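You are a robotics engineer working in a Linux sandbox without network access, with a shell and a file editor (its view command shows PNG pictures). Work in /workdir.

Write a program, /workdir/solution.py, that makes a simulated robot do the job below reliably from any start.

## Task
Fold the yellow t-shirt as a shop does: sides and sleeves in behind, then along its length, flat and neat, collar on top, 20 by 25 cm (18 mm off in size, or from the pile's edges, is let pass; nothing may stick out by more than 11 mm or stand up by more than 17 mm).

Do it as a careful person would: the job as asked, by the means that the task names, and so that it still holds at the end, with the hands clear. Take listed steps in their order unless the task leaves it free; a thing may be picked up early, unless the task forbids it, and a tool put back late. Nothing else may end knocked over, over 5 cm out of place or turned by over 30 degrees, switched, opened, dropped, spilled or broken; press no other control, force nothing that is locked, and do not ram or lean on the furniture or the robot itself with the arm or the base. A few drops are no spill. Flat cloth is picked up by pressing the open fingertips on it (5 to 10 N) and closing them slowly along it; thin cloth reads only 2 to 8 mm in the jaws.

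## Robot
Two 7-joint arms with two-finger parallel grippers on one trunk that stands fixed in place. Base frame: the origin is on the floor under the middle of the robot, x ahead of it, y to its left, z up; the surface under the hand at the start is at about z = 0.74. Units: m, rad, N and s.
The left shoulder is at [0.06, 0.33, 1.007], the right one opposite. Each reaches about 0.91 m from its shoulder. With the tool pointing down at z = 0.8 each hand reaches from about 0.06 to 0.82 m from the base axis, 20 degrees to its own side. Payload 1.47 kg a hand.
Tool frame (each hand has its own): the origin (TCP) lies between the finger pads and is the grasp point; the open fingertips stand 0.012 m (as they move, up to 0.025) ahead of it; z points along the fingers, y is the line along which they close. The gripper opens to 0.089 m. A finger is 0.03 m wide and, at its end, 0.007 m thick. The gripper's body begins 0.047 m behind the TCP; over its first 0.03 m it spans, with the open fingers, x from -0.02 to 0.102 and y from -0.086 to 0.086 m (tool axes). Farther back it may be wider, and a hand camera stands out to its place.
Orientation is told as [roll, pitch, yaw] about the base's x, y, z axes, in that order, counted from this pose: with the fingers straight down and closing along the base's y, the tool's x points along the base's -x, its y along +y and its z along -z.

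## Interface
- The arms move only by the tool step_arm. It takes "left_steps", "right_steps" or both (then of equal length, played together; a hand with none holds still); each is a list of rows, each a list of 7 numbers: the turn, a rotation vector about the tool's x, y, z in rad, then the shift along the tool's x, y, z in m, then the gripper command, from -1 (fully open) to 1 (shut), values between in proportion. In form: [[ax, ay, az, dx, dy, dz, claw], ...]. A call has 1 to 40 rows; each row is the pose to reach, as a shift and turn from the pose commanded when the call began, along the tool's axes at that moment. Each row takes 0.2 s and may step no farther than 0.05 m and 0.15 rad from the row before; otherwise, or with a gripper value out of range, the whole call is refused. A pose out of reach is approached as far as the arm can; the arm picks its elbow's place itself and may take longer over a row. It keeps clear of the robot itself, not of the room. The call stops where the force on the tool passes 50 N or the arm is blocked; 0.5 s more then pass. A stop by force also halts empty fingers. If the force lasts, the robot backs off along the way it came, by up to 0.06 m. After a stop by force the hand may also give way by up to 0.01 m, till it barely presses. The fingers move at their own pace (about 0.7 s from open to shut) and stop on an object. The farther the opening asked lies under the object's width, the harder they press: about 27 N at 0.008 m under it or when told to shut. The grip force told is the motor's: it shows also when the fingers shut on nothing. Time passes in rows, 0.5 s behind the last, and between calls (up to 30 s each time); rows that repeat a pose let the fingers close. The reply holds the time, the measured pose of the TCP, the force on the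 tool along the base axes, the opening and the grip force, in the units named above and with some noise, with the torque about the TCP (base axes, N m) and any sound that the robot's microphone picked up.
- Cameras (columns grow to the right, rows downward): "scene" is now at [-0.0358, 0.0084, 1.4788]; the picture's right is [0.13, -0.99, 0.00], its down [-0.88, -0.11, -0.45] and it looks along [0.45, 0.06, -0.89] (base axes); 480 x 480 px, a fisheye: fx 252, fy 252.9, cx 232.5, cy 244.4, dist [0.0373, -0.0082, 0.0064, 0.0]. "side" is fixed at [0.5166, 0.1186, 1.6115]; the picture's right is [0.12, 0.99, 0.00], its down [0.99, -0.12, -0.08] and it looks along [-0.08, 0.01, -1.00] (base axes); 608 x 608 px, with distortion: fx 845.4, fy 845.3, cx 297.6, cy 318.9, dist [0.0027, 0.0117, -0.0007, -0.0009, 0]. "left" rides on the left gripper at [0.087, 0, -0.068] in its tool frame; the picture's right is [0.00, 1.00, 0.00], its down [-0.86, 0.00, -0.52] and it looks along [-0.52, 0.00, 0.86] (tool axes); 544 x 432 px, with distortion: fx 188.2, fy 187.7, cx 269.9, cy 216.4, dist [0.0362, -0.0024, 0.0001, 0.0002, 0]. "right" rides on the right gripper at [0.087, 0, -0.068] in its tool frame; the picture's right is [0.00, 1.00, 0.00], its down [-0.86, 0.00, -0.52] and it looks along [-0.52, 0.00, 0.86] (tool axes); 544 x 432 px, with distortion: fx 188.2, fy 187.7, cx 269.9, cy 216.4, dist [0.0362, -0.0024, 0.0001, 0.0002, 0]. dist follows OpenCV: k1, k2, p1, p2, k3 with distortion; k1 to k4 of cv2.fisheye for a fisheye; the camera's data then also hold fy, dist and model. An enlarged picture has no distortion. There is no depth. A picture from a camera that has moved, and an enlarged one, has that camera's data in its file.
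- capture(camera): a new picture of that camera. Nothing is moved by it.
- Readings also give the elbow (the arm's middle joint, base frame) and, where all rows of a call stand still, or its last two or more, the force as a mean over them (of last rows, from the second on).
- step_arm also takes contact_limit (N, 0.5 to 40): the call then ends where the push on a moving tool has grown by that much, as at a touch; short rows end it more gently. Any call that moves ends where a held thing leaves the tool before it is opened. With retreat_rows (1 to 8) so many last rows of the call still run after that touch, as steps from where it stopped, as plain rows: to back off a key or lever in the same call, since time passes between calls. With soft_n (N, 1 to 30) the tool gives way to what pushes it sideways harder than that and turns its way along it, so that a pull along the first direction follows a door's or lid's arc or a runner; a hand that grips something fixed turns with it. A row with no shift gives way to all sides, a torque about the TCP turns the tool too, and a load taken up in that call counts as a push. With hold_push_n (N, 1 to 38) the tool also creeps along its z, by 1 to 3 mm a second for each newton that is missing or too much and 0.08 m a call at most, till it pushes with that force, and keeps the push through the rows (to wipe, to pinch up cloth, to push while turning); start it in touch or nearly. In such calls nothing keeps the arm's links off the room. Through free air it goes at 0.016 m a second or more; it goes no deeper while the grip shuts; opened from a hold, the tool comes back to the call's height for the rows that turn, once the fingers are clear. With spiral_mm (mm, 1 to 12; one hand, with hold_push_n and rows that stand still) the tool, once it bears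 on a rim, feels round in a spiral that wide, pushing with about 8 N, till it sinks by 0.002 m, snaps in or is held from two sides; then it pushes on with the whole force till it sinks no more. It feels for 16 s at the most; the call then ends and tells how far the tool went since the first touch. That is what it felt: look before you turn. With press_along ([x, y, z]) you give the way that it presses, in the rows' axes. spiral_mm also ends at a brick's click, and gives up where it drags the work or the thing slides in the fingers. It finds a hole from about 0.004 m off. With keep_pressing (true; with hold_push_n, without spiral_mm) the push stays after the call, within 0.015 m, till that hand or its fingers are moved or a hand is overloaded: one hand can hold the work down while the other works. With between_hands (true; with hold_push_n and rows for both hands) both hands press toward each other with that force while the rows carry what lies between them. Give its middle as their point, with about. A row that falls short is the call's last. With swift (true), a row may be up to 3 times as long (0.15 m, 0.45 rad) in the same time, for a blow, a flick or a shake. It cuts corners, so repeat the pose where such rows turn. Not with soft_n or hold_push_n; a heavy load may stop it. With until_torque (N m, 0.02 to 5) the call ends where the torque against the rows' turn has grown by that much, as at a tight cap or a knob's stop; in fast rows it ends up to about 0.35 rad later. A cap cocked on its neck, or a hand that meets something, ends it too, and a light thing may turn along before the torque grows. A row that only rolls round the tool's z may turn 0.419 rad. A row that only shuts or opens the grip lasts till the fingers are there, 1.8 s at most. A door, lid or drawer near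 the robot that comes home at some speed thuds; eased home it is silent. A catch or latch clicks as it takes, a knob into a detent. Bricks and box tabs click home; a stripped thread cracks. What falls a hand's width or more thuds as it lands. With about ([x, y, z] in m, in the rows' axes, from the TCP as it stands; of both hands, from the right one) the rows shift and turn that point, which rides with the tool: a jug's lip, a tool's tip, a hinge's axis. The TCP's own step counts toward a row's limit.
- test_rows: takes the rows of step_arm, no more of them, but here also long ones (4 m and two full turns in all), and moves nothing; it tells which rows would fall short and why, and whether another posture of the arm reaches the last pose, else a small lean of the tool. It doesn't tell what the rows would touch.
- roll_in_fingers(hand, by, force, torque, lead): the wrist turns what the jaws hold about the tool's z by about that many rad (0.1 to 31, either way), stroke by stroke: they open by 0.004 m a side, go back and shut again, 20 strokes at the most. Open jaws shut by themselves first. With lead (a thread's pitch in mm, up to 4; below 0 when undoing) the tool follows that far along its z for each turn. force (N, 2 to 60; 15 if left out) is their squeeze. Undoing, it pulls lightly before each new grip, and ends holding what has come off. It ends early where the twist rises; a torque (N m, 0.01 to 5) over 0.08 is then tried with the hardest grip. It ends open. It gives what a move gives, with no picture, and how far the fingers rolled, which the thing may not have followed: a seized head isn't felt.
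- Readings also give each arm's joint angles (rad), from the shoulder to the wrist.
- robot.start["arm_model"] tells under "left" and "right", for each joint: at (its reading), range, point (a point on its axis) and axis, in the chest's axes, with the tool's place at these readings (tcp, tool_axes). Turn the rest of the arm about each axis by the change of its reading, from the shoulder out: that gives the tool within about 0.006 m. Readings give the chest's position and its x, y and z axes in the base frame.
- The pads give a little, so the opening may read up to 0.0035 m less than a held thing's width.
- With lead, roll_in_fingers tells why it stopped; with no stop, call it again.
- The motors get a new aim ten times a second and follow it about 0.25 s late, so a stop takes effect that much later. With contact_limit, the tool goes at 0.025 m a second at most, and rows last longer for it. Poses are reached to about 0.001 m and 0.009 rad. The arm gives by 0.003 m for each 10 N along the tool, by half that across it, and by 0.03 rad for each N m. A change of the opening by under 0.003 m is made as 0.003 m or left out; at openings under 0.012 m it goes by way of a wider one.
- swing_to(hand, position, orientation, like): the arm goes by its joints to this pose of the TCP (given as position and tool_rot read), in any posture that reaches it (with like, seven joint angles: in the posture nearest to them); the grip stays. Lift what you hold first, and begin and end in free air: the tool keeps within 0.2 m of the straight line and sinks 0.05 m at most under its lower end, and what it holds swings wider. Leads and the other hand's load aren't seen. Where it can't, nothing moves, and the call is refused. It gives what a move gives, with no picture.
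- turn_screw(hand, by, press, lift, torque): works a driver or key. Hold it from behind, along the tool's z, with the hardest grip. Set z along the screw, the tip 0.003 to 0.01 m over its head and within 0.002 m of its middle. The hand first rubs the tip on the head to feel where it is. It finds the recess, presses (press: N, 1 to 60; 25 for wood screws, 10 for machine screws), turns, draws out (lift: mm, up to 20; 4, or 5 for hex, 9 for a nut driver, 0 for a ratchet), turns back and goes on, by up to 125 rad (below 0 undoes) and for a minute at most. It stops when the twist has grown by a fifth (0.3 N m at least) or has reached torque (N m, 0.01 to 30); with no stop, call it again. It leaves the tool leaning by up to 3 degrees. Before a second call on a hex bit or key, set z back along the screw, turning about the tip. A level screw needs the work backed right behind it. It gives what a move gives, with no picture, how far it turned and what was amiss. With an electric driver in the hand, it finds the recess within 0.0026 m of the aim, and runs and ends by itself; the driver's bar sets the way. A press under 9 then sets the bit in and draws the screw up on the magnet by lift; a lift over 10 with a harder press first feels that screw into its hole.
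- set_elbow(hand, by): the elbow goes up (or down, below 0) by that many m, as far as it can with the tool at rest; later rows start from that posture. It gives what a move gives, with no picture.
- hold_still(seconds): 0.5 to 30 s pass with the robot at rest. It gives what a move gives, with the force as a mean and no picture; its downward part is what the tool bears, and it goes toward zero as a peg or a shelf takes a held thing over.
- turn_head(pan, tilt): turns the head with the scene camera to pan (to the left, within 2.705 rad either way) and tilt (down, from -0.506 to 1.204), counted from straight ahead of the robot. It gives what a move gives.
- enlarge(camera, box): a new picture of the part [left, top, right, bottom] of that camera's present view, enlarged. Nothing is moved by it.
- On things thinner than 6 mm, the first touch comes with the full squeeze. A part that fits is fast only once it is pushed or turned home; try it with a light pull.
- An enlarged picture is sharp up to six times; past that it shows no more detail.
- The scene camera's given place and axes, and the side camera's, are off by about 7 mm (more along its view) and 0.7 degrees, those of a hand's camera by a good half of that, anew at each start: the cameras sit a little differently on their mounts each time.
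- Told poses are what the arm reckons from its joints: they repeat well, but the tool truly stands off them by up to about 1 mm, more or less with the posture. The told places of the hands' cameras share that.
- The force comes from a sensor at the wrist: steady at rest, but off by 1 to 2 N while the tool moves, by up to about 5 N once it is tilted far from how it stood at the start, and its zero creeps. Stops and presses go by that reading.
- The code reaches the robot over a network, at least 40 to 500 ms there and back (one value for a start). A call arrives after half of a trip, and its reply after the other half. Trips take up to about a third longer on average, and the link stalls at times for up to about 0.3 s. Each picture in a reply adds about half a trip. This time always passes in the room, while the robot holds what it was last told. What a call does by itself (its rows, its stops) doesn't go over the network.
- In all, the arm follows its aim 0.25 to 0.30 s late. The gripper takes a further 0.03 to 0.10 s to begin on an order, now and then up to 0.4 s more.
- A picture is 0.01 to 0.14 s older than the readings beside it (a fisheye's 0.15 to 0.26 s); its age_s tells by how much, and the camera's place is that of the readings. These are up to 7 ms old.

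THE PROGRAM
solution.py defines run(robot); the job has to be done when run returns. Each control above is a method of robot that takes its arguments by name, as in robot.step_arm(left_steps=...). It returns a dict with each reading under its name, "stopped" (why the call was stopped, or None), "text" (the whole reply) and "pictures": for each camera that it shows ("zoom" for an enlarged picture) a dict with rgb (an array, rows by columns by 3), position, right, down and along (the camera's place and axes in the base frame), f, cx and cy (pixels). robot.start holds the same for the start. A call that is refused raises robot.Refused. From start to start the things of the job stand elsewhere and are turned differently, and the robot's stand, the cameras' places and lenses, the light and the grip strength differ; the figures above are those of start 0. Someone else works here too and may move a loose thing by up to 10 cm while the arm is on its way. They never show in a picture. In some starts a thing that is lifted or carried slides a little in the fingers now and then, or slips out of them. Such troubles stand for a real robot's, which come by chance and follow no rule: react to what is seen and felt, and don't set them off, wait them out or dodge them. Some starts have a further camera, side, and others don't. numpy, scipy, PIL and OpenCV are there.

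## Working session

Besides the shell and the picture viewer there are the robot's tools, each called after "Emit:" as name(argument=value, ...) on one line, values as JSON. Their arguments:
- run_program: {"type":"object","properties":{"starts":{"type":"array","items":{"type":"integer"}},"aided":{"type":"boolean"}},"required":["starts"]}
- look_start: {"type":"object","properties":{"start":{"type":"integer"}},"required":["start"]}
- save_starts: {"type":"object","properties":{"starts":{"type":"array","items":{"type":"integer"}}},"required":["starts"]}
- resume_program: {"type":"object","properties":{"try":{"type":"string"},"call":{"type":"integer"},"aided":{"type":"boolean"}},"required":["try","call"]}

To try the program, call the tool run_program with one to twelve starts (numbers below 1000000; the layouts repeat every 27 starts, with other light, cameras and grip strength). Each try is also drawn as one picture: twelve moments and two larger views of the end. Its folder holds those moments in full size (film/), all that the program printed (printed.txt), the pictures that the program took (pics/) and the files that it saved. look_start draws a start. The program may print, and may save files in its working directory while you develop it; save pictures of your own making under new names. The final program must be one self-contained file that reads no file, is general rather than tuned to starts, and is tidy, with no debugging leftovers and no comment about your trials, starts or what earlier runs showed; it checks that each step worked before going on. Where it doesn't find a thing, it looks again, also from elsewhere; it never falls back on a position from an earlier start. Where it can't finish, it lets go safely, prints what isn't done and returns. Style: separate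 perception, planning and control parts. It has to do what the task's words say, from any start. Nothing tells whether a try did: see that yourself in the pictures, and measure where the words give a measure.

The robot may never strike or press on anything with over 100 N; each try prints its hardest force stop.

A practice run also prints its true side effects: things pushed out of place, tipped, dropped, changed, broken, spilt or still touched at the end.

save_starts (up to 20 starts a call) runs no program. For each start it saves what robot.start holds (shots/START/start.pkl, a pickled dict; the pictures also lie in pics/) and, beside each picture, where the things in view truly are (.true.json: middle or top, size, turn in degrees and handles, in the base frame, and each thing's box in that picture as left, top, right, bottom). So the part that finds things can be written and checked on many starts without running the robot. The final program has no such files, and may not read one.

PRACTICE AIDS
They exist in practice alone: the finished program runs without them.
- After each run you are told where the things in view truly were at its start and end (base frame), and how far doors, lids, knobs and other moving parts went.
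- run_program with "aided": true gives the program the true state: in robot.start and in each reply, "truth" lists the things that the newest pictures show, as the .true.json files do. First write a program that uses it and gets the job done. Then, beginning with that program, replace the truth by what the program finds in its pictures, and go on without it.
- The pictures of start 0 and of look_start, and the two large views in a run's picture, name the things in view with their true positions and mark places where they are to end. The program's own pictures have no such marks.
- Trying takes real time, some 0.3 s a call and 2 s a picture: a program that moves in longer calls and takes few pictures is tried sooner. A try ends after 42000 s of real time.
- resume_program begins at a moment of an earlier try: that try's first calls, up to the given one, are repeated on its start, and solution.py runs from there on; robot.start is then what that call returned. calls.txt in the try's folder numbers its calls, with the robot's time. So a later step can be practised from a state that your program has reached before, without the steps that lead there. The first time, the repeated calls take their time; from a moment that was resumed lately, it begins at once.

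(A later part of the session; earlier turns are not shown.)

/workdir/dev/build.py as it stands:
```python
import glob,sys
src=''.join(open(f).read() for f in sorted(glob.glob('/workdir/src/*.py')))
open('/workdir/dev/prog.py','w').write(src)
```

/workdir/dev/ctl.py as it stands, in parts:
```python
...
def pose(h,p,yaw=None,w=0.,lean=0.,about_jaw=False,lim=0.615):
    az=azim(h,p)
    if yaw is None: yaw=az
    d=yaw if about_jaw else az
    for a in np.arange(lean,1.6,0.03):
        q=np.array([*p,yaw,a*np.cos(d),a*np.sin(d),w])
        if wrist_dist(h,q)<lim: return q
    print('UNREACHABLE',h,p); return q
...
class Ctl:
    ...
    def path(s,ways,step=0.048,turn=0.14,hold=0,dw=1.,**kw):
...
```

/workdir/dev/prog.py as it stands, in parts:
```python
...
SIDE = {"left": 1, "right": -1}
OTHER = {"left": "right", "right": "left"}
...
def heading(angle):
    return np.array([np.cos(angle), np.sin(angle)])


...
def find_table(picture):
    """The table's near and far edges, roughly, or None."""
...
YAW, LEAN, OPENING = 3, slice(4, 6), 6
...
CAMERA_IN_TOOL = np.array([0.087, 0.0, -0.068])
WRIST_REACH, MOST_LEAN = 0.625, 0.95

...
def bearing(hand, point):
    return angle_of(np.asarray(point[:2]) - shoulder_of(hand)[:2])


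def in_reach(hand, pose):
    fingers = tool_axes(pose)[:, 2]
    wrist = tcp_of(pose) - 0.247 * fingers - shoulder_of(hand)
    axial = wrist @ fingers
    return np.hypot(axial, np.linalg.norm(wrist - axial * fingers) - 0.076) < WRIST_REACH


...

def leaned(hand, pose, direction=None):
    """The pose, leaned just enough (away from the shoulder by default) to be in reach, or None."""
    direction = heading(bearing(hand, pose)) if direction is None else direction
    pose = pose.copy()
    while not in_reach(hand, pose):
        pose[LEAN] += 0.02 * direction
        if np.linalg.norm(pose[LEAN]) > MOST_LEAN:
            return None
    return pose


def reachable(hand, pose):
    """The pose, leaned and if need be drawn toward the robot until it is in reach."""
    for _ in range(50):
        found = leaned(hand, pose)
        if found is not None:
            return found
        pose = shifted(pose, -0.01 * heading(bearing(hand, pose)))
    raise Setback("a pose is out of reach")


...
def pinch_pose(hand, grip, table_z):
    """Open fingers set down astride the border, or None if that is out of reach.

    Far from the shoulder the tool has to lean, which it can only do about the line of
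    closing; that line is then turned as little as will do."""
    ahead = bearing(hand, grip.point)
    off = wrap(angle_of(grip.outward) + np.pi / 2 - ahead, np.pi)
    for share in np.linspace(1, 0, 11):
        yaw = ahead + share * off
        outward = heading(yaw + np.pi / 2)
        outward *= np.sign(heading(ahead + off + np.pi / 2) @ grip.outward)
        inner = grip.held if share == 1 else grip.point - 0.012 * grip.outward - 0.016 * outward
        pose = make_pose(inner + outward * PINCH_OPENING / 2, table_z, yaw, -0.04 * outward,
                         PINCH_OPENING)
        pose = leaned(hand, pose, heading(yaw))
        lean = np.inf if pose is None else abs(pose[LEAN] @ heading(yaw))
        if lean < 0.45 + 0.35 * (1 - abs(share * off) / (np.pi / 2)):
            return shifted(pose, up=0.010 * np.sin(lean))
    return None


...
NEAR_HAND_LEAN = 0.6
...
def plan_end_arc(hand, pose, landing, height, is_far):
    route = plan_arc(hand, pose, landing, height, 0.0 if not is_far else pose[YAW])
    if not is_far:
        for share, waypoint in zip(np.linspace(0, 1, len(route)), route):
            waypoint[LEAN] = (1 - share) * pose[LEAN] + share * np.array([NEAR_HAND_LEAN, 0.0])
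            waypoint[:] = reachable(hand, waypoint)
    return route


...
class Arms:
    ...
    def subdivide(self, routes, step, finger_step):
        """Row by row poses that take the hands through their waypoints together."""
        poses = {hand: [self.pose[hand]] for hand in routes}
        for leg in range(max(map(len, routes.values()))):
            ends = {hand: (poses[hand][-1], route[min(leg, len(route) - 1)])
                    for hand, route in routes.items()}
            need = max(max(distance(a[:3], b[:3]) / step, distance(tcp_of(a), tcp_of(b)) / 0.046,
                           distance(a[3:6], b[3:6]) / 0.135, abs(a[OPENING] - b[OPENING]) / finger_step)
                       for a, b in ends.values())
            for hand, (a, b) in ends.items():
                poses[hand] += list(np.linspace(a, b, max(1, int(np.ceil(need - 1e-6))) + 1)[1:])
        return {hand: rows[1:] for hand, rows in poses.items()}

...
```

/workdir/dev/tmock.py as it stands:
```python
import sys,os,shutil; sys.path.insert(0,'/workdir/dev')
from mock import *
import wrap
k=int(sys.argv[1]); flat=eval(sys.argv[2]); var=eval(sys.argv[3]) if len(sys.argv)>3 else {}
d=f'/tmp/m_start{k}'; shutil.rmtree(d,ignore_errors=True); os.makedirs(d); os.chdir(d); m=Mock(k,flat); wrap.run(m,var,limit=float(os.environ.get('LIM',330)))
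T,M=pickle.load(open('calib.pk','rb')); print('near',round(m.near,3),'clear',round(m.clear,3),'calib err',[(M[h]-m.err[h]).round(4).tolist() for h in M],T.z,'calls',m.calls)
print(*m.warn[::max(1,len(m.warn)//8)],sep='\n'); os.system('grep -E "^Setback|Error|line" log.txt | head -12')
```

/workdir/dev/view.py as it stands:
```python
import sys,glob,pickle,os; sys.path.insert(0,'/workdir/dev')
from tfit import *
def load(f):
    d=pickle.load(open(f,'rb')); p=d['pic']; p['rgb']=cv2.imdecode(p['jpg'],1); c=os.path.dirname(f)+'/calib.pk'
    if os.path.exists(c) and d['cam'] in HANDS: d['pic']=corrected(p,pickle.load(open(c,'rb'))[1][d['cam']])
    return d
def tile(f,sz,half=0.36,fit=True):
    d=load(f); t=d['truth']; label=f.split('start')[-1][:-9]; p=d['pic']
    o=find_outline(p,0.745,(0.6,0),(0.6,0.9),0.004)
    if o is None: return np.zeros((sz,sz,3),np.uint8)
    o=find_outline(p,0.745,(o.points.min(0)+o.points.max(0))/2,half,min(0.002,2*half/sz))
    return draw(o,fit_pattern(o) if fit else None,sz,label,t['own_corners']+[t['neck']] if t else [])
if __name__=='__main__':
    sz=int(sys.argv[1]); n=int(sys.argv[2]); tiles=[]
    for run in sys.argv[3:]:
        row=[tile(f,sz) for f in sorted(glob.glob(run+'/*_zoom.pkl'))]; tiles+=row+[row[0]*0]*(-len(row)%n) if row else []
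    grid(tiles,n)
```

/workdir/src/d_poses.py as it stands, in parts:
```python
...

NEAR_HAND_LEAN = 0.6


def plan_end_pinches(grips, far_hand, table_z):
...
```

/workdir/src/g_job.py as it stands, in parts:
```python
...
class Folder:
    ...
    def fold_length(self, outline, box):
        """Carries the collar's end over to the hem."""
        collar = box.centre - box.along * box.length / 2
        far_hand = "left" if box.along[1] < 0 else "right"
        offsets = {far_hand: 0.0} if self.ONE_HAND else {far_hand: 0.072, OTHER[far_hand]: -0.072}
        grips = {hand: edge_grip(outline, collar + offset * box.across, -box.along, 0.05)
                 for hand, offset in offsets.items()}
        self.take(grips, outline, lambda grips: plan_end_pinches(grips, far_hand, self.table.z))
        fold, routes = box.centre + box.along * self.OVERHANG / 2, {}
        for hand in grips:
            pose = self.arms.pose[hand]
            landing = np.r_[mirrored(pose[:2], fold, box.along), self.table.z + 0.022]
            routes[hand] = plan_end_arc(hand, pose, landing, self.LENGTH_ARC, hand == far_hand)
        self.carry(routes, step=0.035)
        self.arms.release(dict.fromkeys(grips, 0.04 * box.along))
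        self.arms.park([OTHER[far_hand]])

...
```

```bash
cd /workdir; cut -c1-260 /tmp/m_start0/log.txt | tail -32; python dev/view.py 330 5 /tmp/m_start0
```

```text
fold_second_side t 67.6 [[0.723, 0.101, 0.742], [0.5, 0.101, 0.742], [0.589, -0.211, 0.742], [0.783, -0.205, 0.742]] [0.553, -0.301, 0.742] top 0.762 open 0
take t 67.6 [[0.723, 0.101, 0.742], [0.5, 0.101, 0.742], [0.589, -0.211, 0.742], [0.783, -0.205, 0.742]] [0.553, -0.301, 0.742] top 0.762 open 0
   grips {'left': ([0.722, 0.098], [0.76, 0.65]), 'right': ([0.79, -0.222], [0.64, -0.76])}
  [46] step_arm t70.8 w4 |l [0.717, 0.095, 0.845] F[0.0, 0.0, 0.0] o0.0450 q[0.4, 1.0, -0.2, 1.0, 0.2, 1.2, -0.6] |r [0.785, -0.223, 0.847] F[0.0, 0.0, 0.0] o0.0450 q[-0.1, 1.0, 0.4, 1.0, -0.2, 1.0, -0.5] 
  [49] step_arm t73.2 w4 |l [0.716, 0.096, 0.758] F[0.0, 0.0, 11.7] o0.0450 q[0.4, 1.1, -0.2, 1.0, 0.2, 1.1, -0.6] |r [0.786, -0.224, 0.76] F[0.0, 0.0, 9.0] o0.0450 q[-0.1, 1.1, 0.4, 1.0, -0.2, 0.9, -0.5] 
  [50] step_arm t75.2 w4 |l [0.699, 0.082, 0.762] F[0.0, 0.0, 8.5] o0.0030 q[0.5, 1.0, -0.2, 1.1, 0.2, 1.0, -0.6] |r [0.771, -0.207, 0.762] F[0.0, 0.0, 7.5] o0.0030 q[-0.1, 1.1, 0.4, 1.1, -0.2, 0.9, -0.5] 
  [51] step_arm t79.2 w4 |l [0.602, 0.08, 0.775] F[0.0, 0.0, 0.0] o0.0030 q[0.5, 0.7, -0.1, 1.7, 0.1, 0.8, -1.2] |r [0.53, -0.205, 0.775] F[0.0, 0.0, 0.0] o0.0030 q[-0.3, 0.4, 0.6, 2.2, -0.4, 0.6, -1.0] 
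  [52] step_arm t81.4 w4 |l [0.567, 0.08, 0.88] F[0.0, 0.0, 0.0] o0.0400 q[0.6, 0.4, -0.1, 1.8, 0.1, 1.0, -1.1] |r [0.495, -0.205, 0.88] F[0.0, 0.0, 0.0] o0.0400 q[-0.5, 0.1, 0.8, 2.2, -0.1, 0.8, -1.2] 
survey t 81.4 [[0.641, 0.072, 0.742], [0.501, 0.101, 0.742], [0.589, -0.211, 0.742], [0.536, -0.192, 0.742]] [0.553, -0.301, 0.742] top 0.762 open 0
  [53] step_arm t84.6 w5 |l [0.42, 0.5, 1.042] F[0.0, 0.0, 0.0] o0.0890 q[0.1, -0.3, -0.5, 2.1, -0.2, 1.3, -0.3] |r [0.42, -0.5, 1.042] F[0.0, 0.0, 0.0] o0.0890 q[-0.9, -0.3, 0.4, 2.1, 0.1, 1.3, -0.6] 
  [55] step_arm t87.8 w5 |r [0.493, -0.111, 1.172] F[0.0, 0.0, 0.0] o0.0890 q[-0.9, -0.3, 1.2, 1.6, 0.2, 1.4, 0.3] 
   face seen False truth True
fold_length t 88.2 [[0.641, 0.072, 0.742], [0.501, 0.101, 0.742], [0.589, -0.211, 0.742], [0.536, -0.192, 0.742]] [0.553, -0.301, 0.742] top 0.762 open 0
take t 88.2 [[0.641, 0.072, 0.742], [0.501, 0.101, 0.742], [0.589, -0.211, 0.742], [0.536, -0.192, 0.742]] [0.553, -0.301, 0.742] top 0.762 open 0
   grips {'right': ([0.618, -0.321], [-0.01, -1.0]), 'left': ([0.474, -0.32], [-0.01, -1.0])}
  [57] step_arm t92.8 w5 |l [0.461, -0.314, 0.847] F[0.0, 0.0, 0.0] o0.0450 q[1.0, 1.0, 0.3, 1.0, -0.9, 1.0, 1.5] |r [0.618, -0.318, 0.845] F[0.0, 0.0, 0.0] o0.0450 q[-0.8, 0.6, 0.9, 1.8, -0.5, 1.0, 0.4] 
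  [60] step_arm t95.2 w6 |l [0.461, -0.314, 0.76] F[0.0, 0.0, 3.5] o0.0450 q[1.0, 1.2, 0.3, 1.0, -1.0, 0.9, 1.5] |r [0.618, -0.319, 0.758] F[0.0, 0.0, 12.0] o0.0450 q[-0.7, 0.8, 0.8, 1.8, -0.7, 0.8, 0.4] 
  [61] step_arm t97.2 w6 |l [0.462, -0.292, 0.761] F[0.0, 0.0, 3.6] o0.0030 q[1.0, 1.1, 0.3, 1.1, -1.0, 0.9, 1.6] |r [0.618, -0.297, 0.762] F[0.0, 0.0, 8.5] o0.0030 q[-0.6, 0.8, 0.8, 1.8, -0.7, 0.8, 0.5] 
  [62] step_arm t101.8 w6 |l [0.465, 0.095, 0.779] F[0.0, 0.0, 0.0] o0.0030 q[0.4, 0.3, 0.1, 2.4, -1.8, 0.3, 2.2] |r [0.621, 0.096, 0.783] F[0.0, 0.0, 0.0] o0.0030 q[0.3, 1.2, 0.7, 0.9, -0.7, 1.2, 0.9] 
  [63] step_arm t104.0 w6 |l [0.466, 0.135, 0.884] F[0.0, 0.0, 0.0] o0.0400 q[0.4, -0.1, 0.0, 2.6, -1.1, 0.3, 1.5] |r [0.574, 0.16, 0.83] F[0.0, 0.0, 0.0] o0.0400 q[0.8, 1.5, 0.7, -0.1, -0.7, 1.6, 0.7] 
Setback: an arm fell short of its pose
let_go t 104.0 [[0.641, 0.072, 0.742], [0.501, 0.101, 0.742], [0.479, -0.038, 0.742], [0.64, -0.031, 0.742]] [0.558, -0.02, 0.747] top 0.763 open 0
  [64] step_arm t105.8 w6 |l [0.466, 0.135, 0.989] F[0.0, 0.0, 0.0] o0.0400 q[0.6, -0.4, -0.0, 2.5, -0.6, 0.5, 1.0] |r [0.35, 0.031, 0.718] F[0.0, 0.0, 54.3] o0.0400 q[1.1, 1.8, 0.5, -0.1, -0.9, 2.4, 0.0] 
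  [65] swing_to t108.8 w6 |l [0.42, 0.5, 1.042] F[0.0, 0.0, 0.0] o0.0400 q[-0.3, -0.3, -0.2, 2.1, -0.0, 1.3, -0.4] 
  [66] swing_to t111.8 w6 |r [0.42, -0.5, 1.042] F[0.0, 0.0, 0.0] o0.0400 q[-0.3, -0.3, -0.2, 2.1, -0.0, 1.3, -0.4] 
  [67] step_arm t112.8 w6 |l [0.42, 0.5, 1.042] F[0.0, 0.0, 0.0] o0.0890 q[-0.3, -0.3, -0.2, 2.1, -0.0, 1.3, -0.4] |r [0.42, -0.5, 1.042] F[0.0, 0.0, 0.0] o0.0890 q[-0.3, -0.3, -0.2, 2.1, -0.0, 1.3, -0.4] 
survey t 112.8 [[0.641, 0.072, 0.742], [0.501, 0.101, 0.742], [0.479, -0.038, 0.742], [0.64, -0.031, 0.742]] [0.558, -0.02, 0.747] top 0.763 open 0
  [69] step_arm t116.4 w7 |r [0.49, -0.008, 1.172] F[0.0, 0.0, 0.0] o0.0890 q[0.1, 0.1, 0.6, 1.4, -0.2, 1.5, 0.8] 
folded to 0.196 by 0.221 m, stick-out 0.010
  [71] step_arm t120.0 w7 |r [0.42, -0.5, 1.042] F[0.0, 0.0, 0.0] o0.0890 q[-0.3, -0.3, -0.1, 2.1, -0.0, 1.3, -0.4] 
END 120.0 {'own_corners': [[0.641, 0.072, 0.742], [0.501, 0.101, 0.742], [0.479, -0.038, 0.742], [0.64, -0.031, 0.742]], 'neck': [0.558, -0.02, 0.747], 'centre': [0.551, -0.005, 0.746], 'top_z': np.float64(0.763), 'lies_open': 0}
prepare@0 first_side@42 second_side@68 length@88 let_go@104
```

View /workdir/dev/t.png

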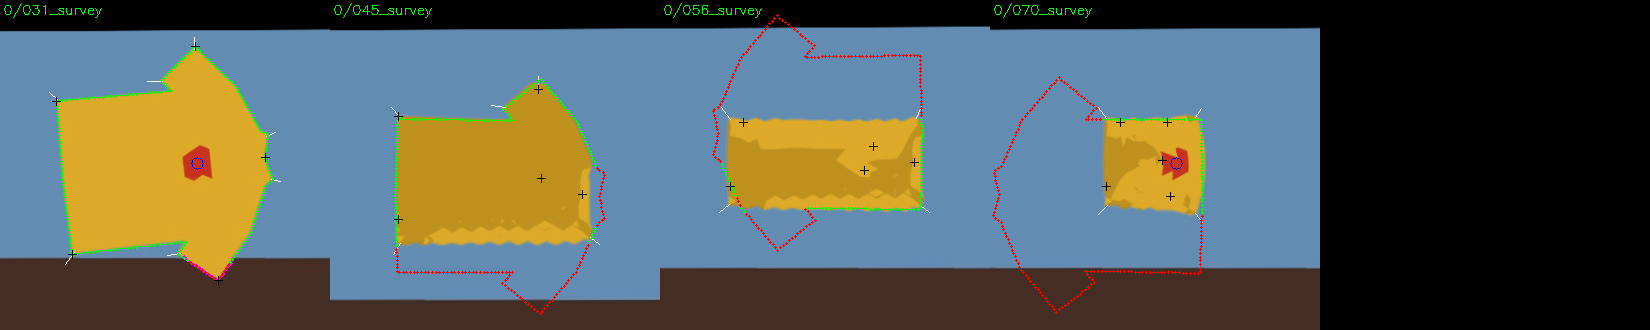

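```bash
cd /workdir; python - <<'EOF'
import re
def sub(p,a,b,n=1):
    s=open(p).read(); assert a in s,(p,a); open(p,'w').write(s.replace(a,b) if n==0 else s.replace(a,b,n))
p='src/d_poses.py'
sub(p,"WRIST_REACH, MOST_LEAN = 0.625, 0.95","WRIST_REACH, MOST_LEAN = 0.63, 0.95")
sub(p,"def in_reach(hand, pose):","def in_reach(hand, pose, spare=0.0):")
sub(p,"< WRIST_REACH","< WRIST_REACH - spare")
sub(p,"def leaned(hand, pose, direction=None):","def leaned(hand, pose, direction=None, spare=0.0):")
sub(p,"    while not in_reach(hand, pose):\n        pose[LEAN]","    while not in_reach(hand, pose, spare):\n        pose[LEAN]")
sub(p,"def reachable(hand, pose):","def reachable(hand, pose, spare=0.012):")
sub(p,"found = leaned(hand, pose)","found = leaned(hand, pose, spare=spare)")
sub(p,"pose = leaned(hand, pose, heading(yaw))","pose = leaned(hand, pose, heading(yaw), spare=0.008)")
sub(p,"    while not in_reach(hand, pose):\n        pose = shifted","    while not in_reach(hand, pose, spare=0.012):\n        pose = shifted")
sub(p,"share * np.array([NEAR_HAND_LEAN, 0.0])","share * 0.8 * NEAR_HAND_LEAN * heading(bearing(hand, waypoint))")
p='src/f_control.py'
sub(p,"ends = {hand: (poses[hand][-1], route[min(leg, len(route) - 1)])","ends = {hand: (poses[hand][-1], reachable(hand, route[min(leg, len(route) - 1)], 0.0))")
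EOF
python dev/build.py; python - <<'EOF'
import pickle,sys; sys.path.insert(0,'/workdir/dev')
from prog import *
print({k:round(float(find_table(pickle.load(open(f'/workdir/shots/{k}/start.pkl','rb'))['pictures']['scene']).near),2) for k in range(27)})
EOF
(for a in "0 (0.1,1)" "4 (3.0,1)" "7 (0.0,-1)" "10 (3.3,-1)"; do echo "== $a"; python dev/tmock.py $a; done) > /tmp/a.txt & (for k in 1 2 3 5 6; do echo "== $k"; python dev/tmock.py $k None; done) > /tmp/b.txt; wait; cut -c1-250 /tmp/a.txt /tmp/b.txt
```

```text
{0: 0.32, 1: 0.28, 2: 0.38, 3: 0.4, 4: 0.29, 5: 0.32, 6: 0.28, 7: 0.37, 8: 0.33, 9: 0.28, 10: 0.22, 11: 0.22, 12: 0.44, 13: 0.38, 14: 0.25, 15: 0.39, 16: 0.27, 17: 0.38, 18: 0.22, 19: 0.38, 20: 0.33, 21: 0.23, 22: 0.24, 23: 0.23, 24: 0.28, 25: 0.22, 26: 0.32}
== 0 (0.1,1)
first_side@42 second_side@68 length@88 end 117.6 folded to 0.196 by 0.221 m, stick-out 0.010
near 0.32 clear 0.023 calib err [[0.0003, -0.0003, 0.0, 0.0002, -0.0002, -0.0009], [0.0, -0.0009, 0.0003, 0.0003, -0.0001, -0.0006]] 0.7370145823804314 calls 70
100 left err 0.000 jump 0.08 q [ 0.2  0.1  0.3  2.5 -0.6  0.1  1.1] at [0.48 0.04 0.85]
100 left err 0.000 jump 0.19 q [ 0.2  0.1  0.2  2.5 -0.9 -0.   1.3] at [0.48 0.08 0.81]
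101 left err 0.000 jump 0.69 q [ 0.3  0.3  0.   2.3 -1.9 -0.1  2.3] at [0.48 0.1  0.76]
102 left err 0.000 jump 0.05 q [ 0.2  0.3  0.1  2.3 -2.  -0.1  2.3] at [0.48 0.11 0.76]
102 left err 0.000 jump 0.08 q [ 0.1  0.3  0.2  2.3 -2.1 -0.1  2.4] at [0.48 0.14 0.76]
103 left err 0.000 jump 0.30 q [ 1.   0.2 -0.8  2.2 -2.4 -0.4  2.8] at [0.48 0.14 0.83]
104 left err 0.000 jump 0.11 q [ 1.2  0.1 -1.   2.1 -2.7 -0.6  3. ] at [0.47 0.18 0.88]
104 left err 0.000 jump 0.11 q [ 1.1  0.1 -1.1  2.1 -2.8 -0.8  3. ] at [0.46 0.26 0.92]
105 left err 0.000 jump 0.11 q [ 1.   0.1 -1.2  1.9 -2.8 -1.   2.8] at [0.45 0.34 0.96]
105 left err 0.000 jump 0.14 q [ 0.7  0.3 -1.2  1.8 -2.8 -1.2  2.5] at [0.43 0.42 0.99]
106 left err 0.000 jump 0.17 q [ 0.4  0.4 -1.2  1.5 -2.7 -1.4  2.3] at [0.42 0.5  1.03]
== 4 (3.0,1)
first_side@42 second_side@68 length@88 end 117.4 folded to 0.200 by 0.216 m, stick-out 0.007
near 0.288 clear 0.018 calib err [[0.0015, 0.0007, -0.0007, -0.0002, 0.0007, -0.0007], [0.0001, 0.0004, -0.0002, -0.0001, -0.0005, -0.0017]] 0.7370153292393978 calls 70
100 right err 0.000 jump 0.10 q [ 0.2  0.1  0.3  2.5 -0.8  0.1  1.3] at [ 0.48 -0.04  0.83]
100 right err 0.000 jump 0.29 q [ 0.3  0.2  0.1  2.5 -1.2 -0.   1.6] at [ 0.48 -0.07  0.78]
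101 right err 0.000 jump 0.04 q [ 0.4  0.3 -0.   2.3 -1.9 -0.1  2.3] at [ 0.48 -0.08  0.76]
102 right err 0.000 jump 0.06 q [ 0.2  0.3  0.1  2.3 -2.  -0.1  2.3] at [ 0.48 -0.1   0.76]
102 right err 0.000 jump 0.65 q [ 0.8  0.3 -0.6  2.3 -2.1 -0.3  2.5] at [ 0.48 -0.11  0.8 ]
102 arms gap 0.020 [array([ 0.62, -0.13,  0.85]), array([ 0.47, -0.12,  0.85])]
103 arms gap 0.018 [array([ 0.62, -0.13,  0.89]), array([ 0.47, -0.12,  0.89])]
104 right err 0.000 jump 0.09 q [ 1.2  0.1 -1.1  2.1 -2.7 -0.7  3. ] at [ 0.47 -0.19  0.9 ]
104 right err 0.000 jump 0.10 q [ 1.2  0.1 -1.2  2.  -2.8 -0.9  2.9] at [ 0.45 -0.27  0.93]
105 right err 0.000 jump 0.11 q [ 1.   0.2 -1.2  1.9 -2.8 -1.1  2.7] at [ 0.44 -0.35  0.96]
105 right err 0.000 jump 0.15 q [ 0.7  0.3 -1.2  1.8 -2.8 -1.3  2.5] at [ 0.43 -0.42  1.  ]
105 right err 0.000 jump 0.16 q [ 0.4  0.4 -1.2  1.5 -2.7 -1.4  2.3] at [ 0.42 -0.5   1.03]
== 7 (0.0,-1)
turn_over@42 first_side@68 second_side@94 length@115 end 144.0 folded to 0.199 by 0.223 m, stick-out 0.007
near 0.372 clear 0.004 calib err [[0.0011, -0.0, -0.0001, -0.0001, 0.0007, 0.001], [0.0001, -0.0014, 0.0002, 0.0005, -0.0002, 0.0]] 0.7370128210761958 calls 84
118 arms gap 0.014 [array([ 0.45, -0.23,  0.87]), array([ 0.6 , -0.29,  0.88])]
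118 arms gap 0.009 [array([ 0.45, -0.31,  0.85]), array([ 0.61, -0.32,  0.85])]
124 arms gap 0.009 [array([ 0.46, -0.25,  0.83]), array([ 0.61, -0.26,  0.83])]
124 arms gap 0.005 [array([ 0.46, -0.21,  0.87]), array([ 0.62, -0.22,  0.87])]
125 arms gap 0.016 [array([ 0.46, -0.17,  0.89]), array([ 0.62, -0.17,  0.89])]
127 left err 0.000 jump 0.08 q [ 0.6  0.1 -0.1  2.5 -0.6  0.   1.1] at [0.48 0.06 0.83]
127 left err 0.000 jump 0.11 q [ 0.7  0.2 -0.3  2.6 -0.7 -0.1  1.1] at [0.48 0.09 0.78]
128 left err 0.000 jump 0.03 q [ 0.7  0.3 -0.4  2.6 -0.7 -0.2  1.1] at [0.48 0.1  0.76]
129 left err 0.000 jump 0.03 q [ 0.6  0.3 -0.3  2.6 -0.8 -0.3  1.1] at [0.48 0.12 0.76]
129 left err 0.000 jump 0.81 q [-0.2  0.1  0.5  2.6 -0.8 -0.1  1. ] at [0.48 0.14 0.8 ]
== 10 (3.3,-1)
Setback: an arm fell short of its pose
turn_over@42 first_side@68 second_side@93 length@114 let_go@140 end 156.2 folded to 0.197 by 0.221 m, stick-out 0.009
near 0.224 clear 0.017 calib err [[0.0, 0.0003, 0.0003, -0.0002, 0.0001, 0.0016], [0.0001, -0.0006, -0.0001, 0.0003, 0.0003, 0.0018]] 0.737015298807234 calls 90
126 right err 0.000 jump 0.11 q [ 0.1  0.1  0.4  2.5 -0.8  0.1  1.3] at [ 0.48 -0.04  0.83]
127 right err 0.000 jump 0.05 q [ 0.3  0.3  0.   2.3 -1.9 -0.1  2.2] at [ 0.48 -0.09  0.76]
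128 arms gap 0.019 [array([ 0.62, -0.13,  0.85]), array([ 0.47, -0.12,  0.85])]
130 right err 0.000 jump 0.09 q [ 1.2  0.1 -1.2  2.1 -2.7 -0.8  2.9] at [ 0.46 -0.23  0.91]
131 right err 0.000 jump 0.15 q [ 0.7  0.3 -1.3  1.8 -2.7 -1.3  2.5] at [ 0.43 -0.42  1.  ]
137 right err 0.000 jump 0.14 q [ 0.9  0.3 -1.3  1.6 -2.8 -1.4  2.7] at [ 0.44 -0.38  1.06]
138 right err 0.008 jump 0.16 q [ 1.1  0.6 -1.4  1.2 -2.5 -1.7  3.1] at [ 0.47 -0.17  1.12]
140 right err 0.182 jump 0.06 q [ 0.9  1.  -2.   0.3 -1.7 -1.7  3.1] at [ 0.49 -0.    1.16]
141 right err 0.194 jump 0.02 q [ 0.9  0.9 -2.1  0.3 -1.6 -1.7  3.1] at [ 0.51 -0.01  1.19]
== 1
open_out@41 open_out@134 open_out@227 open_out@319 LIMIT end 333.0
near 0.276 clear 0.063 calib err [[0.0001, 0.0004, -0.0004, -0.0001, -0.0, 0.0], [0.0004, 0.0003, 0.0001, -0.0001, 0.0001, 0.0001]] 0.7370152646681268 calls 172

== 2
open_out@42 turn_over@93 turn_over@120 first_side@146 second_side@172 length@192 end 221.6 folded to 0.198 by 0.208 m, stick-out 0.013
near 0.38 clear 0.019 calib err [[0.0005, 0.0016, -0.0015, -0.0004, 0.0004, -0.0004], [0.0006, 0.0002, -0.0015, 0.0001, -0.0004, 0.0002]] 0.737012329421058 calls 123
204 left err 0.000 jump 0.08 q [ 0.4  0.1  0.1  2.5 -0.7  0.1  1.2] at [0.47 0.04 0.83]
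204 left err 0.000 jump 0.27 q [ 0.5  0.2 -0.2  2.5 -1.1 -0.1  1.5] at [0.47 0.07 0.78]
206 left err 0.000 jump 0.02 q [ 0.9  0.3 -0.6  2.5 -1.2 -0.3  1.7] at [0.47 0.08 0.76]
206 left err 0.000 jump 0.02 q [ 0.9  0.3 -0.7  2.5 -1.2 -0.3  1.6] at [0.47 0.1  0.76]
206 left err 0.000 jump 0.75 q [ 0.9  0.3 -0.7  2.3 -2.  -0.3  2.3] at [0.47 0.12 0.8 ]
207 left err 0.000 jump 0.22 q [ 1.3  0.2 -1.1  2.2 -2.4 -0.5  2.9] at [0.47 0.12 0.86]
208 left err 0.000 jump 0.12 q [ 1.4  0.2 -1.2  2.2 -2.6 -0.6  2.9] at [0.47 0.16 0.88]
208 left err 0.000 jump 0.09 q [ 1.4  0.1 -1.3  2.1 -2.7 -0.8  2.9] at [0.46 0.23 0.91]
209 left err 0.000 jump 0.10 q [ 1.2  0.1 -1.4  2.  -2.8 -1.   2.8] at [0.45 0.31 0.95]
209 left err 0.000 jump 0.16 q [ 0.9  0.3 -1.3  1.9 -2.7 -1.2  2.6] at [0.44 0.39 0.98]
209 left err 0.000 jump 0.17 q [ 0.6  0.4 -1.3  1.7 -2.7 -1.4  2.4] at [0.43 0.46 1.01]
== 3
open_out@42 first_side@137 second_side@163 length@183 end 212.8 folded to 0.198 by 0.214 m, stick-out 0.005
near 0.4 clear 0.024 calib err [[0.0008, -0.0003, 0.0003, 0.0001, 0.0007, 0.0012], [0.0007, -0.0009, -0.0, 0.0004, 0.0007, 0.0014]] 0.7370112460497452 calls 117
186 right err 0.000 jump 0.57 q [-0.5  0.2  1.3  2.2 -0.7  0.7  1.2] at [0.45 0.01 0.9 ]
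196 right err 0.000 jump 0.22 q [-0.5  0.2  0.9  2.5 -1.3  0.1  1.6] at [ 0.47 -0.08  0.81]
196 right err 0.000 jump 0.28 q [-0.4  0.3  0.8  2.5 -1.6  0.1  1.8] at [ 0.47 -0.09  0.78]
196 right err 0.000 jump 0.24 q [-0.4  0.4  0.7  2.4 -1.8  0.1  2. ] at [ 0.47 -0.09  0.76]
197 right err 0.000 jump 0.02 q [-0.4  0.4  0.7  2.4 -1.8  0.1  2. ] at [ 0.47 -0.1   0.76]
197 right err 0.000 jump 0.02 q [-0.4  0.4  0.7  2.4 -1.8  0.1  2. ] at [ 0.47 -0.11  0.76]
197 right err 0.000 jump 0.02 q [-0.4  0.4  0.7  2.4 -1.8  0.1  2. ] at [ 0.47 -0.12  0.76]
198 right err 0.000 jump 0.04 q [-0.5  0.3  0.7  2.4 -1.9  0.   2. ] at [ 0.47 -0.13  0.76]
198 right err 0.000 jump 0.69 q [-0.5  0.2  0.7  2.6 -1.2 -0.1  1.4] at [ 0.47 -0.13  0.8 ]
198 right err 0.000 jump 0.95 q [-1.4  0.2  1.7  2.6 -0.9  0.1  1.1] at [ 0.47 -0.13  0.83]
== 5
open_out@42 open_out@137 open_out@231 open_out@327 LIMIT end 330.2
near 0.316 clear 0.066 calib err [[0.0012, 0.0002, -0.0002, -0.0001, 0.0006, -0.0003], [-0.0004, -0.0009, -0.0002, 0.0003, -0.0003, -0.0011]] 0.7370153545711835 calls 170

== 6
open_out@42 first_side@134 second_side@161 length@181 end 210.0 folded to 0.193 by 0.236 m, stick-out 0.018
near 0.28 clear 0.021 calib err [[-0.0001, 0.0001, 0.0, -0.0, -0.0007, -0.0019], [0.0003, -0.0002, 0.0, 0.0001, -0.0002, -0.0014]] 0.7370152947003065 calls 115
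193 right err 0.000 jump 0.13 q [-0.1  0.1  0.6  2.5 -0.9  0.1  1.3] at [ 0.47 -0.04  0.83]
193 right err 0.000 jump 0.19 q [-0.   0.2  0.5  2.5 -1.1  0.   1.5] at [ 0.47 -0.06  0.81]
193 right err 0.000 jump 0.31 q [ 0.1  0.2  0.3  2.4 -1.4  0.   1.7] at [ 0.47 -0.06  0.78]
193 right err 0.000 jump 0.38 q [ 0.1  0.3  0.2  2.3 -1.7 -0.   2.1] at [ 0.47 -0.07  0.76]
194 right err 0.000 jump 0.03 q [ 0.1  0.3  0.2  2.3 -1.8 -0.   2.1] at [ 0.47 -0.08  0.76]
195 right err 0.000 jump 0.04 q [ 0.1  0.3  0.2  2.4 -1.8 -0.1  2.1] at [ 0.47 -0.09  0.76]
195 right err 0.000 jump 0.05 q [ 0.1  0.3  0.2  2.4 -1.9 -0.1  2.2] at [ 0.47 -0.09  0.76]
195 right err 0.000 jump 0.05 q [ 0.   0.3  0.2  2.4 -1.9 -0.1  2.2] at [ 0.47 -0.11  0.76]
195 right err 0.000 jump 0.98 q [-0.2  0.2  0.5  2.6 -0.9 -0.1  1.2] at [ 0.47 -0.11  0.8 ]
195 right err 0.000 jump 1.06 q [-1.2  0.1  1.6  2.6 -0.6  0.   0.9] at [ 0.47 -0.11  0.83]
```

```bash
cd /workdir; python - <<'EOF'
def sub(p,a,b,n=1):
    s=open(p).read(); assert a in s,(p,a); open(p,'w').write(s.replace(a,b) if n==0 else s.replace(a,b,n))
sub('src/d_poses.py',"share * 0.8 * NEAR_HAND_LEAN * heading(bearing(hand, waypoint))","share * np.array([END_LEAN[0], -END_LEAN[1] * SIDE[hand]])")
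sub('src/d_poses.py',"NEAR_HAND_LEAN = 0.6\n","NEAR_HAND_LEAN = 0.6\nEND_LEAN = (0.15, 0.45)\n")
sub('src/g_job.py',"{far_hand: 0.072, OTHER[far_hand]: -0.072}","{far_hand: 0.077, OTHER[far_hand]: -0.077}")
EOF
python dev/build.py; python dev/view.py 300 6 /tmp/m_start1 /tmp/m_start2
(for v in "(0.15,0.45)" "(0.25,0.55)" "(0.05,0.6)"; do echo "== $v"; python dev/tmock.py 7 "(0.0,1)" "{'END_LEAN':$v}" | cut -c1-130 | head -8; done) > /tmp/a.txt & (for v in "(0.15,0.45)" "(0.25,0.55)" "(0.05,0.6)"; do echo "== $v"; python dev/tmock.py 4 "(3.1,1)" "{'END_LEAN':$v}" | cut -c1-130| head -8; done) > /tmp/b.txt; wait; cat /tmp/a.txt /tmp/b.txt
```

```text
== (0.15,0.45)
first_side@42 second_side@68 length@88 end 117.6 folded to 0.199 by 0.211 m, stick-out 0.010
near 0.372 clear 0.006 calib err [[0.0011, -0.0, -0.0001, -0.0001, 0.0007, 0.001], [0.0001, -0.0014, 0.0002, 0.0005, -0.0002, 0.0]
100 arms gap 0.018 [array([0.47, 0.07, 0.83]), array([0.63, 0.08, 0.83])]
100 arms gap 0.014 [array([0.47, 0.08, 0.81]), array([0.63, 0.09, 0.81])]
101 arms gap 0.012 [array([0.47, 0.09, 0.78]), array([0.63, 0.09, 0.78])]
102 arms gap 0.012 [array([0.47, 0.1 , 0.78]), array([0.63, 0.1 , 0.78])]
102 arms gap 0.012 [array([0.47, 0.1 , 0.78]), array([0.63, 0.11, 0.79])]
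102 arms gap 0.012 [array([0.47, 0.11, 0.78]), array([0.63, 0.12, 0.78])]
== (0.25,0.55)
first_side@42 second_side@68 length@88 end 117.6 folded to 0.199 by 0.210 m, stick-out 0.011
near 0.372 clear 0.021 calib err [[0.0011, -0.0, -0.0001, -0.0001, 0.0007, 0.001], [0.0001, -0.0014, 0.0002, 0.0005, -0.0002, 0.0]
100 left err 0.000 jump 0.31 q [-0.1  0.1  0.7  2.5 -0.1  0.1  0.7] at [ 0.47 -0.    0.86]
100 left err 0.000 jump 0.26 q [-0.5  0.2  1.1  2.5  0.5  0.   0. ] at [0.47 0.04 0.83]
100 left err 0.000 jump 0.14 q [-0.6  0.4  1.2  2.6  0.5 -0.1 -0.2] at [0.47 0.07 0.78]
102 left err 0.000 jump 0.04 q [-0.7  0.6  1.1  2.6  0.5 -0.1 -0.3] at [0.48 0.09 0.76]
102 left err 0.000 jump 0.03 q [-0.8  0.6  1.2  2.6  0.5 -0.1 -0.3] at [0.48 0.1  0.76]
102 left err 0.000 jump 0.17 q [-1.   0.5  1.4  2.6  0.5  0.  -0.2] at [0.48 0.12 0.8 ]
== (0.05,0.6)
first_side@42 second_side@68 length@88 end 117.6 folded to 0.199 by 0.210 m, stick-out 0.011
near 0.372 clear 0.008 calib err [[0.0011, -0.0, -0.0001, -0.0001, 0.0007, 0.001], [0.0001, -0.0014, 0.0002, 0.0005, -0.0002, 0.0]
100 arms gap 0.019 [array([0.47, 0.06, 0.85]), array([0.63, 0.06, 0.85])]
100 arms gap 0.013 [array([0.47, 0.08, 0.8 ]), array([0.63, 0.09, 0.81])]
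102 arms gap 0.012 [array([0.47, 0.1 , 0.78]), array([0.63, 0.1 , 0.78])]
102 arms gap 0.012 [array([0.47, 0.11, 0.78]), array([0.63, 0.12, 0.78])]
102 arms gap 0.009 [array([0.47, 0.13, 0.82]), array([0.63, 0.13, 0.82])]
103 arms gap 0.008 [array([0.47, 0.13, 0.88]), array([0.63, 0.13, 0.89])]
== (0.15,0.45)
first_side@42 second_side@68 length@88 end 117.2 folded to 0.203 by 0.214 m, stick-out 0.008
near 0.288 clear 0.019 calib err [[0.0015, 0.0008, -0.0008, -0.0002, 0.0007, -0.0008], [0.0001, 0.0005, -0.0002, -0.0001, -0.0006,
102 arms gap 0.020 [array([ 0.62, -0.13,  0.82]), array([ 0.47, -0.14,  0.82])]
102 arms gap 0.019 [array([ 0.62, -0.13,  0.85]), array([ 0.47, -0.14,  0.85])]
103 arms gap 0.019 [array([ 0.62, -0.13,  0.89]), array([ 0.47, -0.14,  0.89])]
== (0.25,0.55)
first_side@42 second_side@68 length@88 end 117.2 folded to 0.203 by 0.214 m, stick-out 0.008
near 0.288 clear 0.034 calib err [[0.0015, 0.0008, -0.0008, -0.0002, 0.0007, -0.0008], [0.0001, 0.0005, -0.0002, -0.0001, -0.0006,
99 right err 0.000 jump 0.42 q [-0.   0.1  0.7  2.5  0.1  0.1  0.5] at [ 0.47 -0.    0.86]
100 right err 0.000 jump 0.52 q [-0.3  0.1  0.9  2.5  0.7  0.1 -0. ] at [ 0.47 -0.04  0.85]
100 right err 0.000 jump 0.33 q [-0.4  0.1  1.   2.5  1.   0.1 -0.3] at [ 0.47 -0.06  0.83]
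100 right err 0.000 jump 0.26 q [-0.5  0.2  1.1  2.5  1.1  0.1 -0.6] at [ 0.47 -0.08  0.81]
100 right err 0.000 jump 0.17 q [-0.5  0.4  1.1  2.5  1.2  0.  -0.8] at [ 0.47 -0.08  0.78]
100 right err 0.000 jump 0.17 q [-0.6  0.5  1.1  2.5  1.3 -0.1 -0.9] at [ 0.47 -0.09  0.76]
== (0.05,0.6)
first_side@42 second_side@68 length@88 end 117.2 folded to 0.203 by 0.214 m, stick-out 0.008
near 0.288 clear 0.014 calib err [[0.0015, 0.0008, -0.0008, -0.0002, 0.0007, -0.0008], [0.0001, 0.0005, -0.0002, -0.0001, -0.0006,
102 arms gap 0.018 [array([ 0.62, -0.13,  0.79]), array([ 0.47, -0.14,  0.78])]
102 arms gap 0.017 [array([ 0.62, -0.13,  0.82]), array([ 0.47, -0.14,  0.82])]
102 arms gap 0.015 [array([ 0.62, -0.13,  0.85]), array([ 0.47, -0.14,  0.85])]
103 arms gap 0.014 [array([ 0.62, -0.13,  0.89]), array([ 0.47, -0.14,  0.88])]
```

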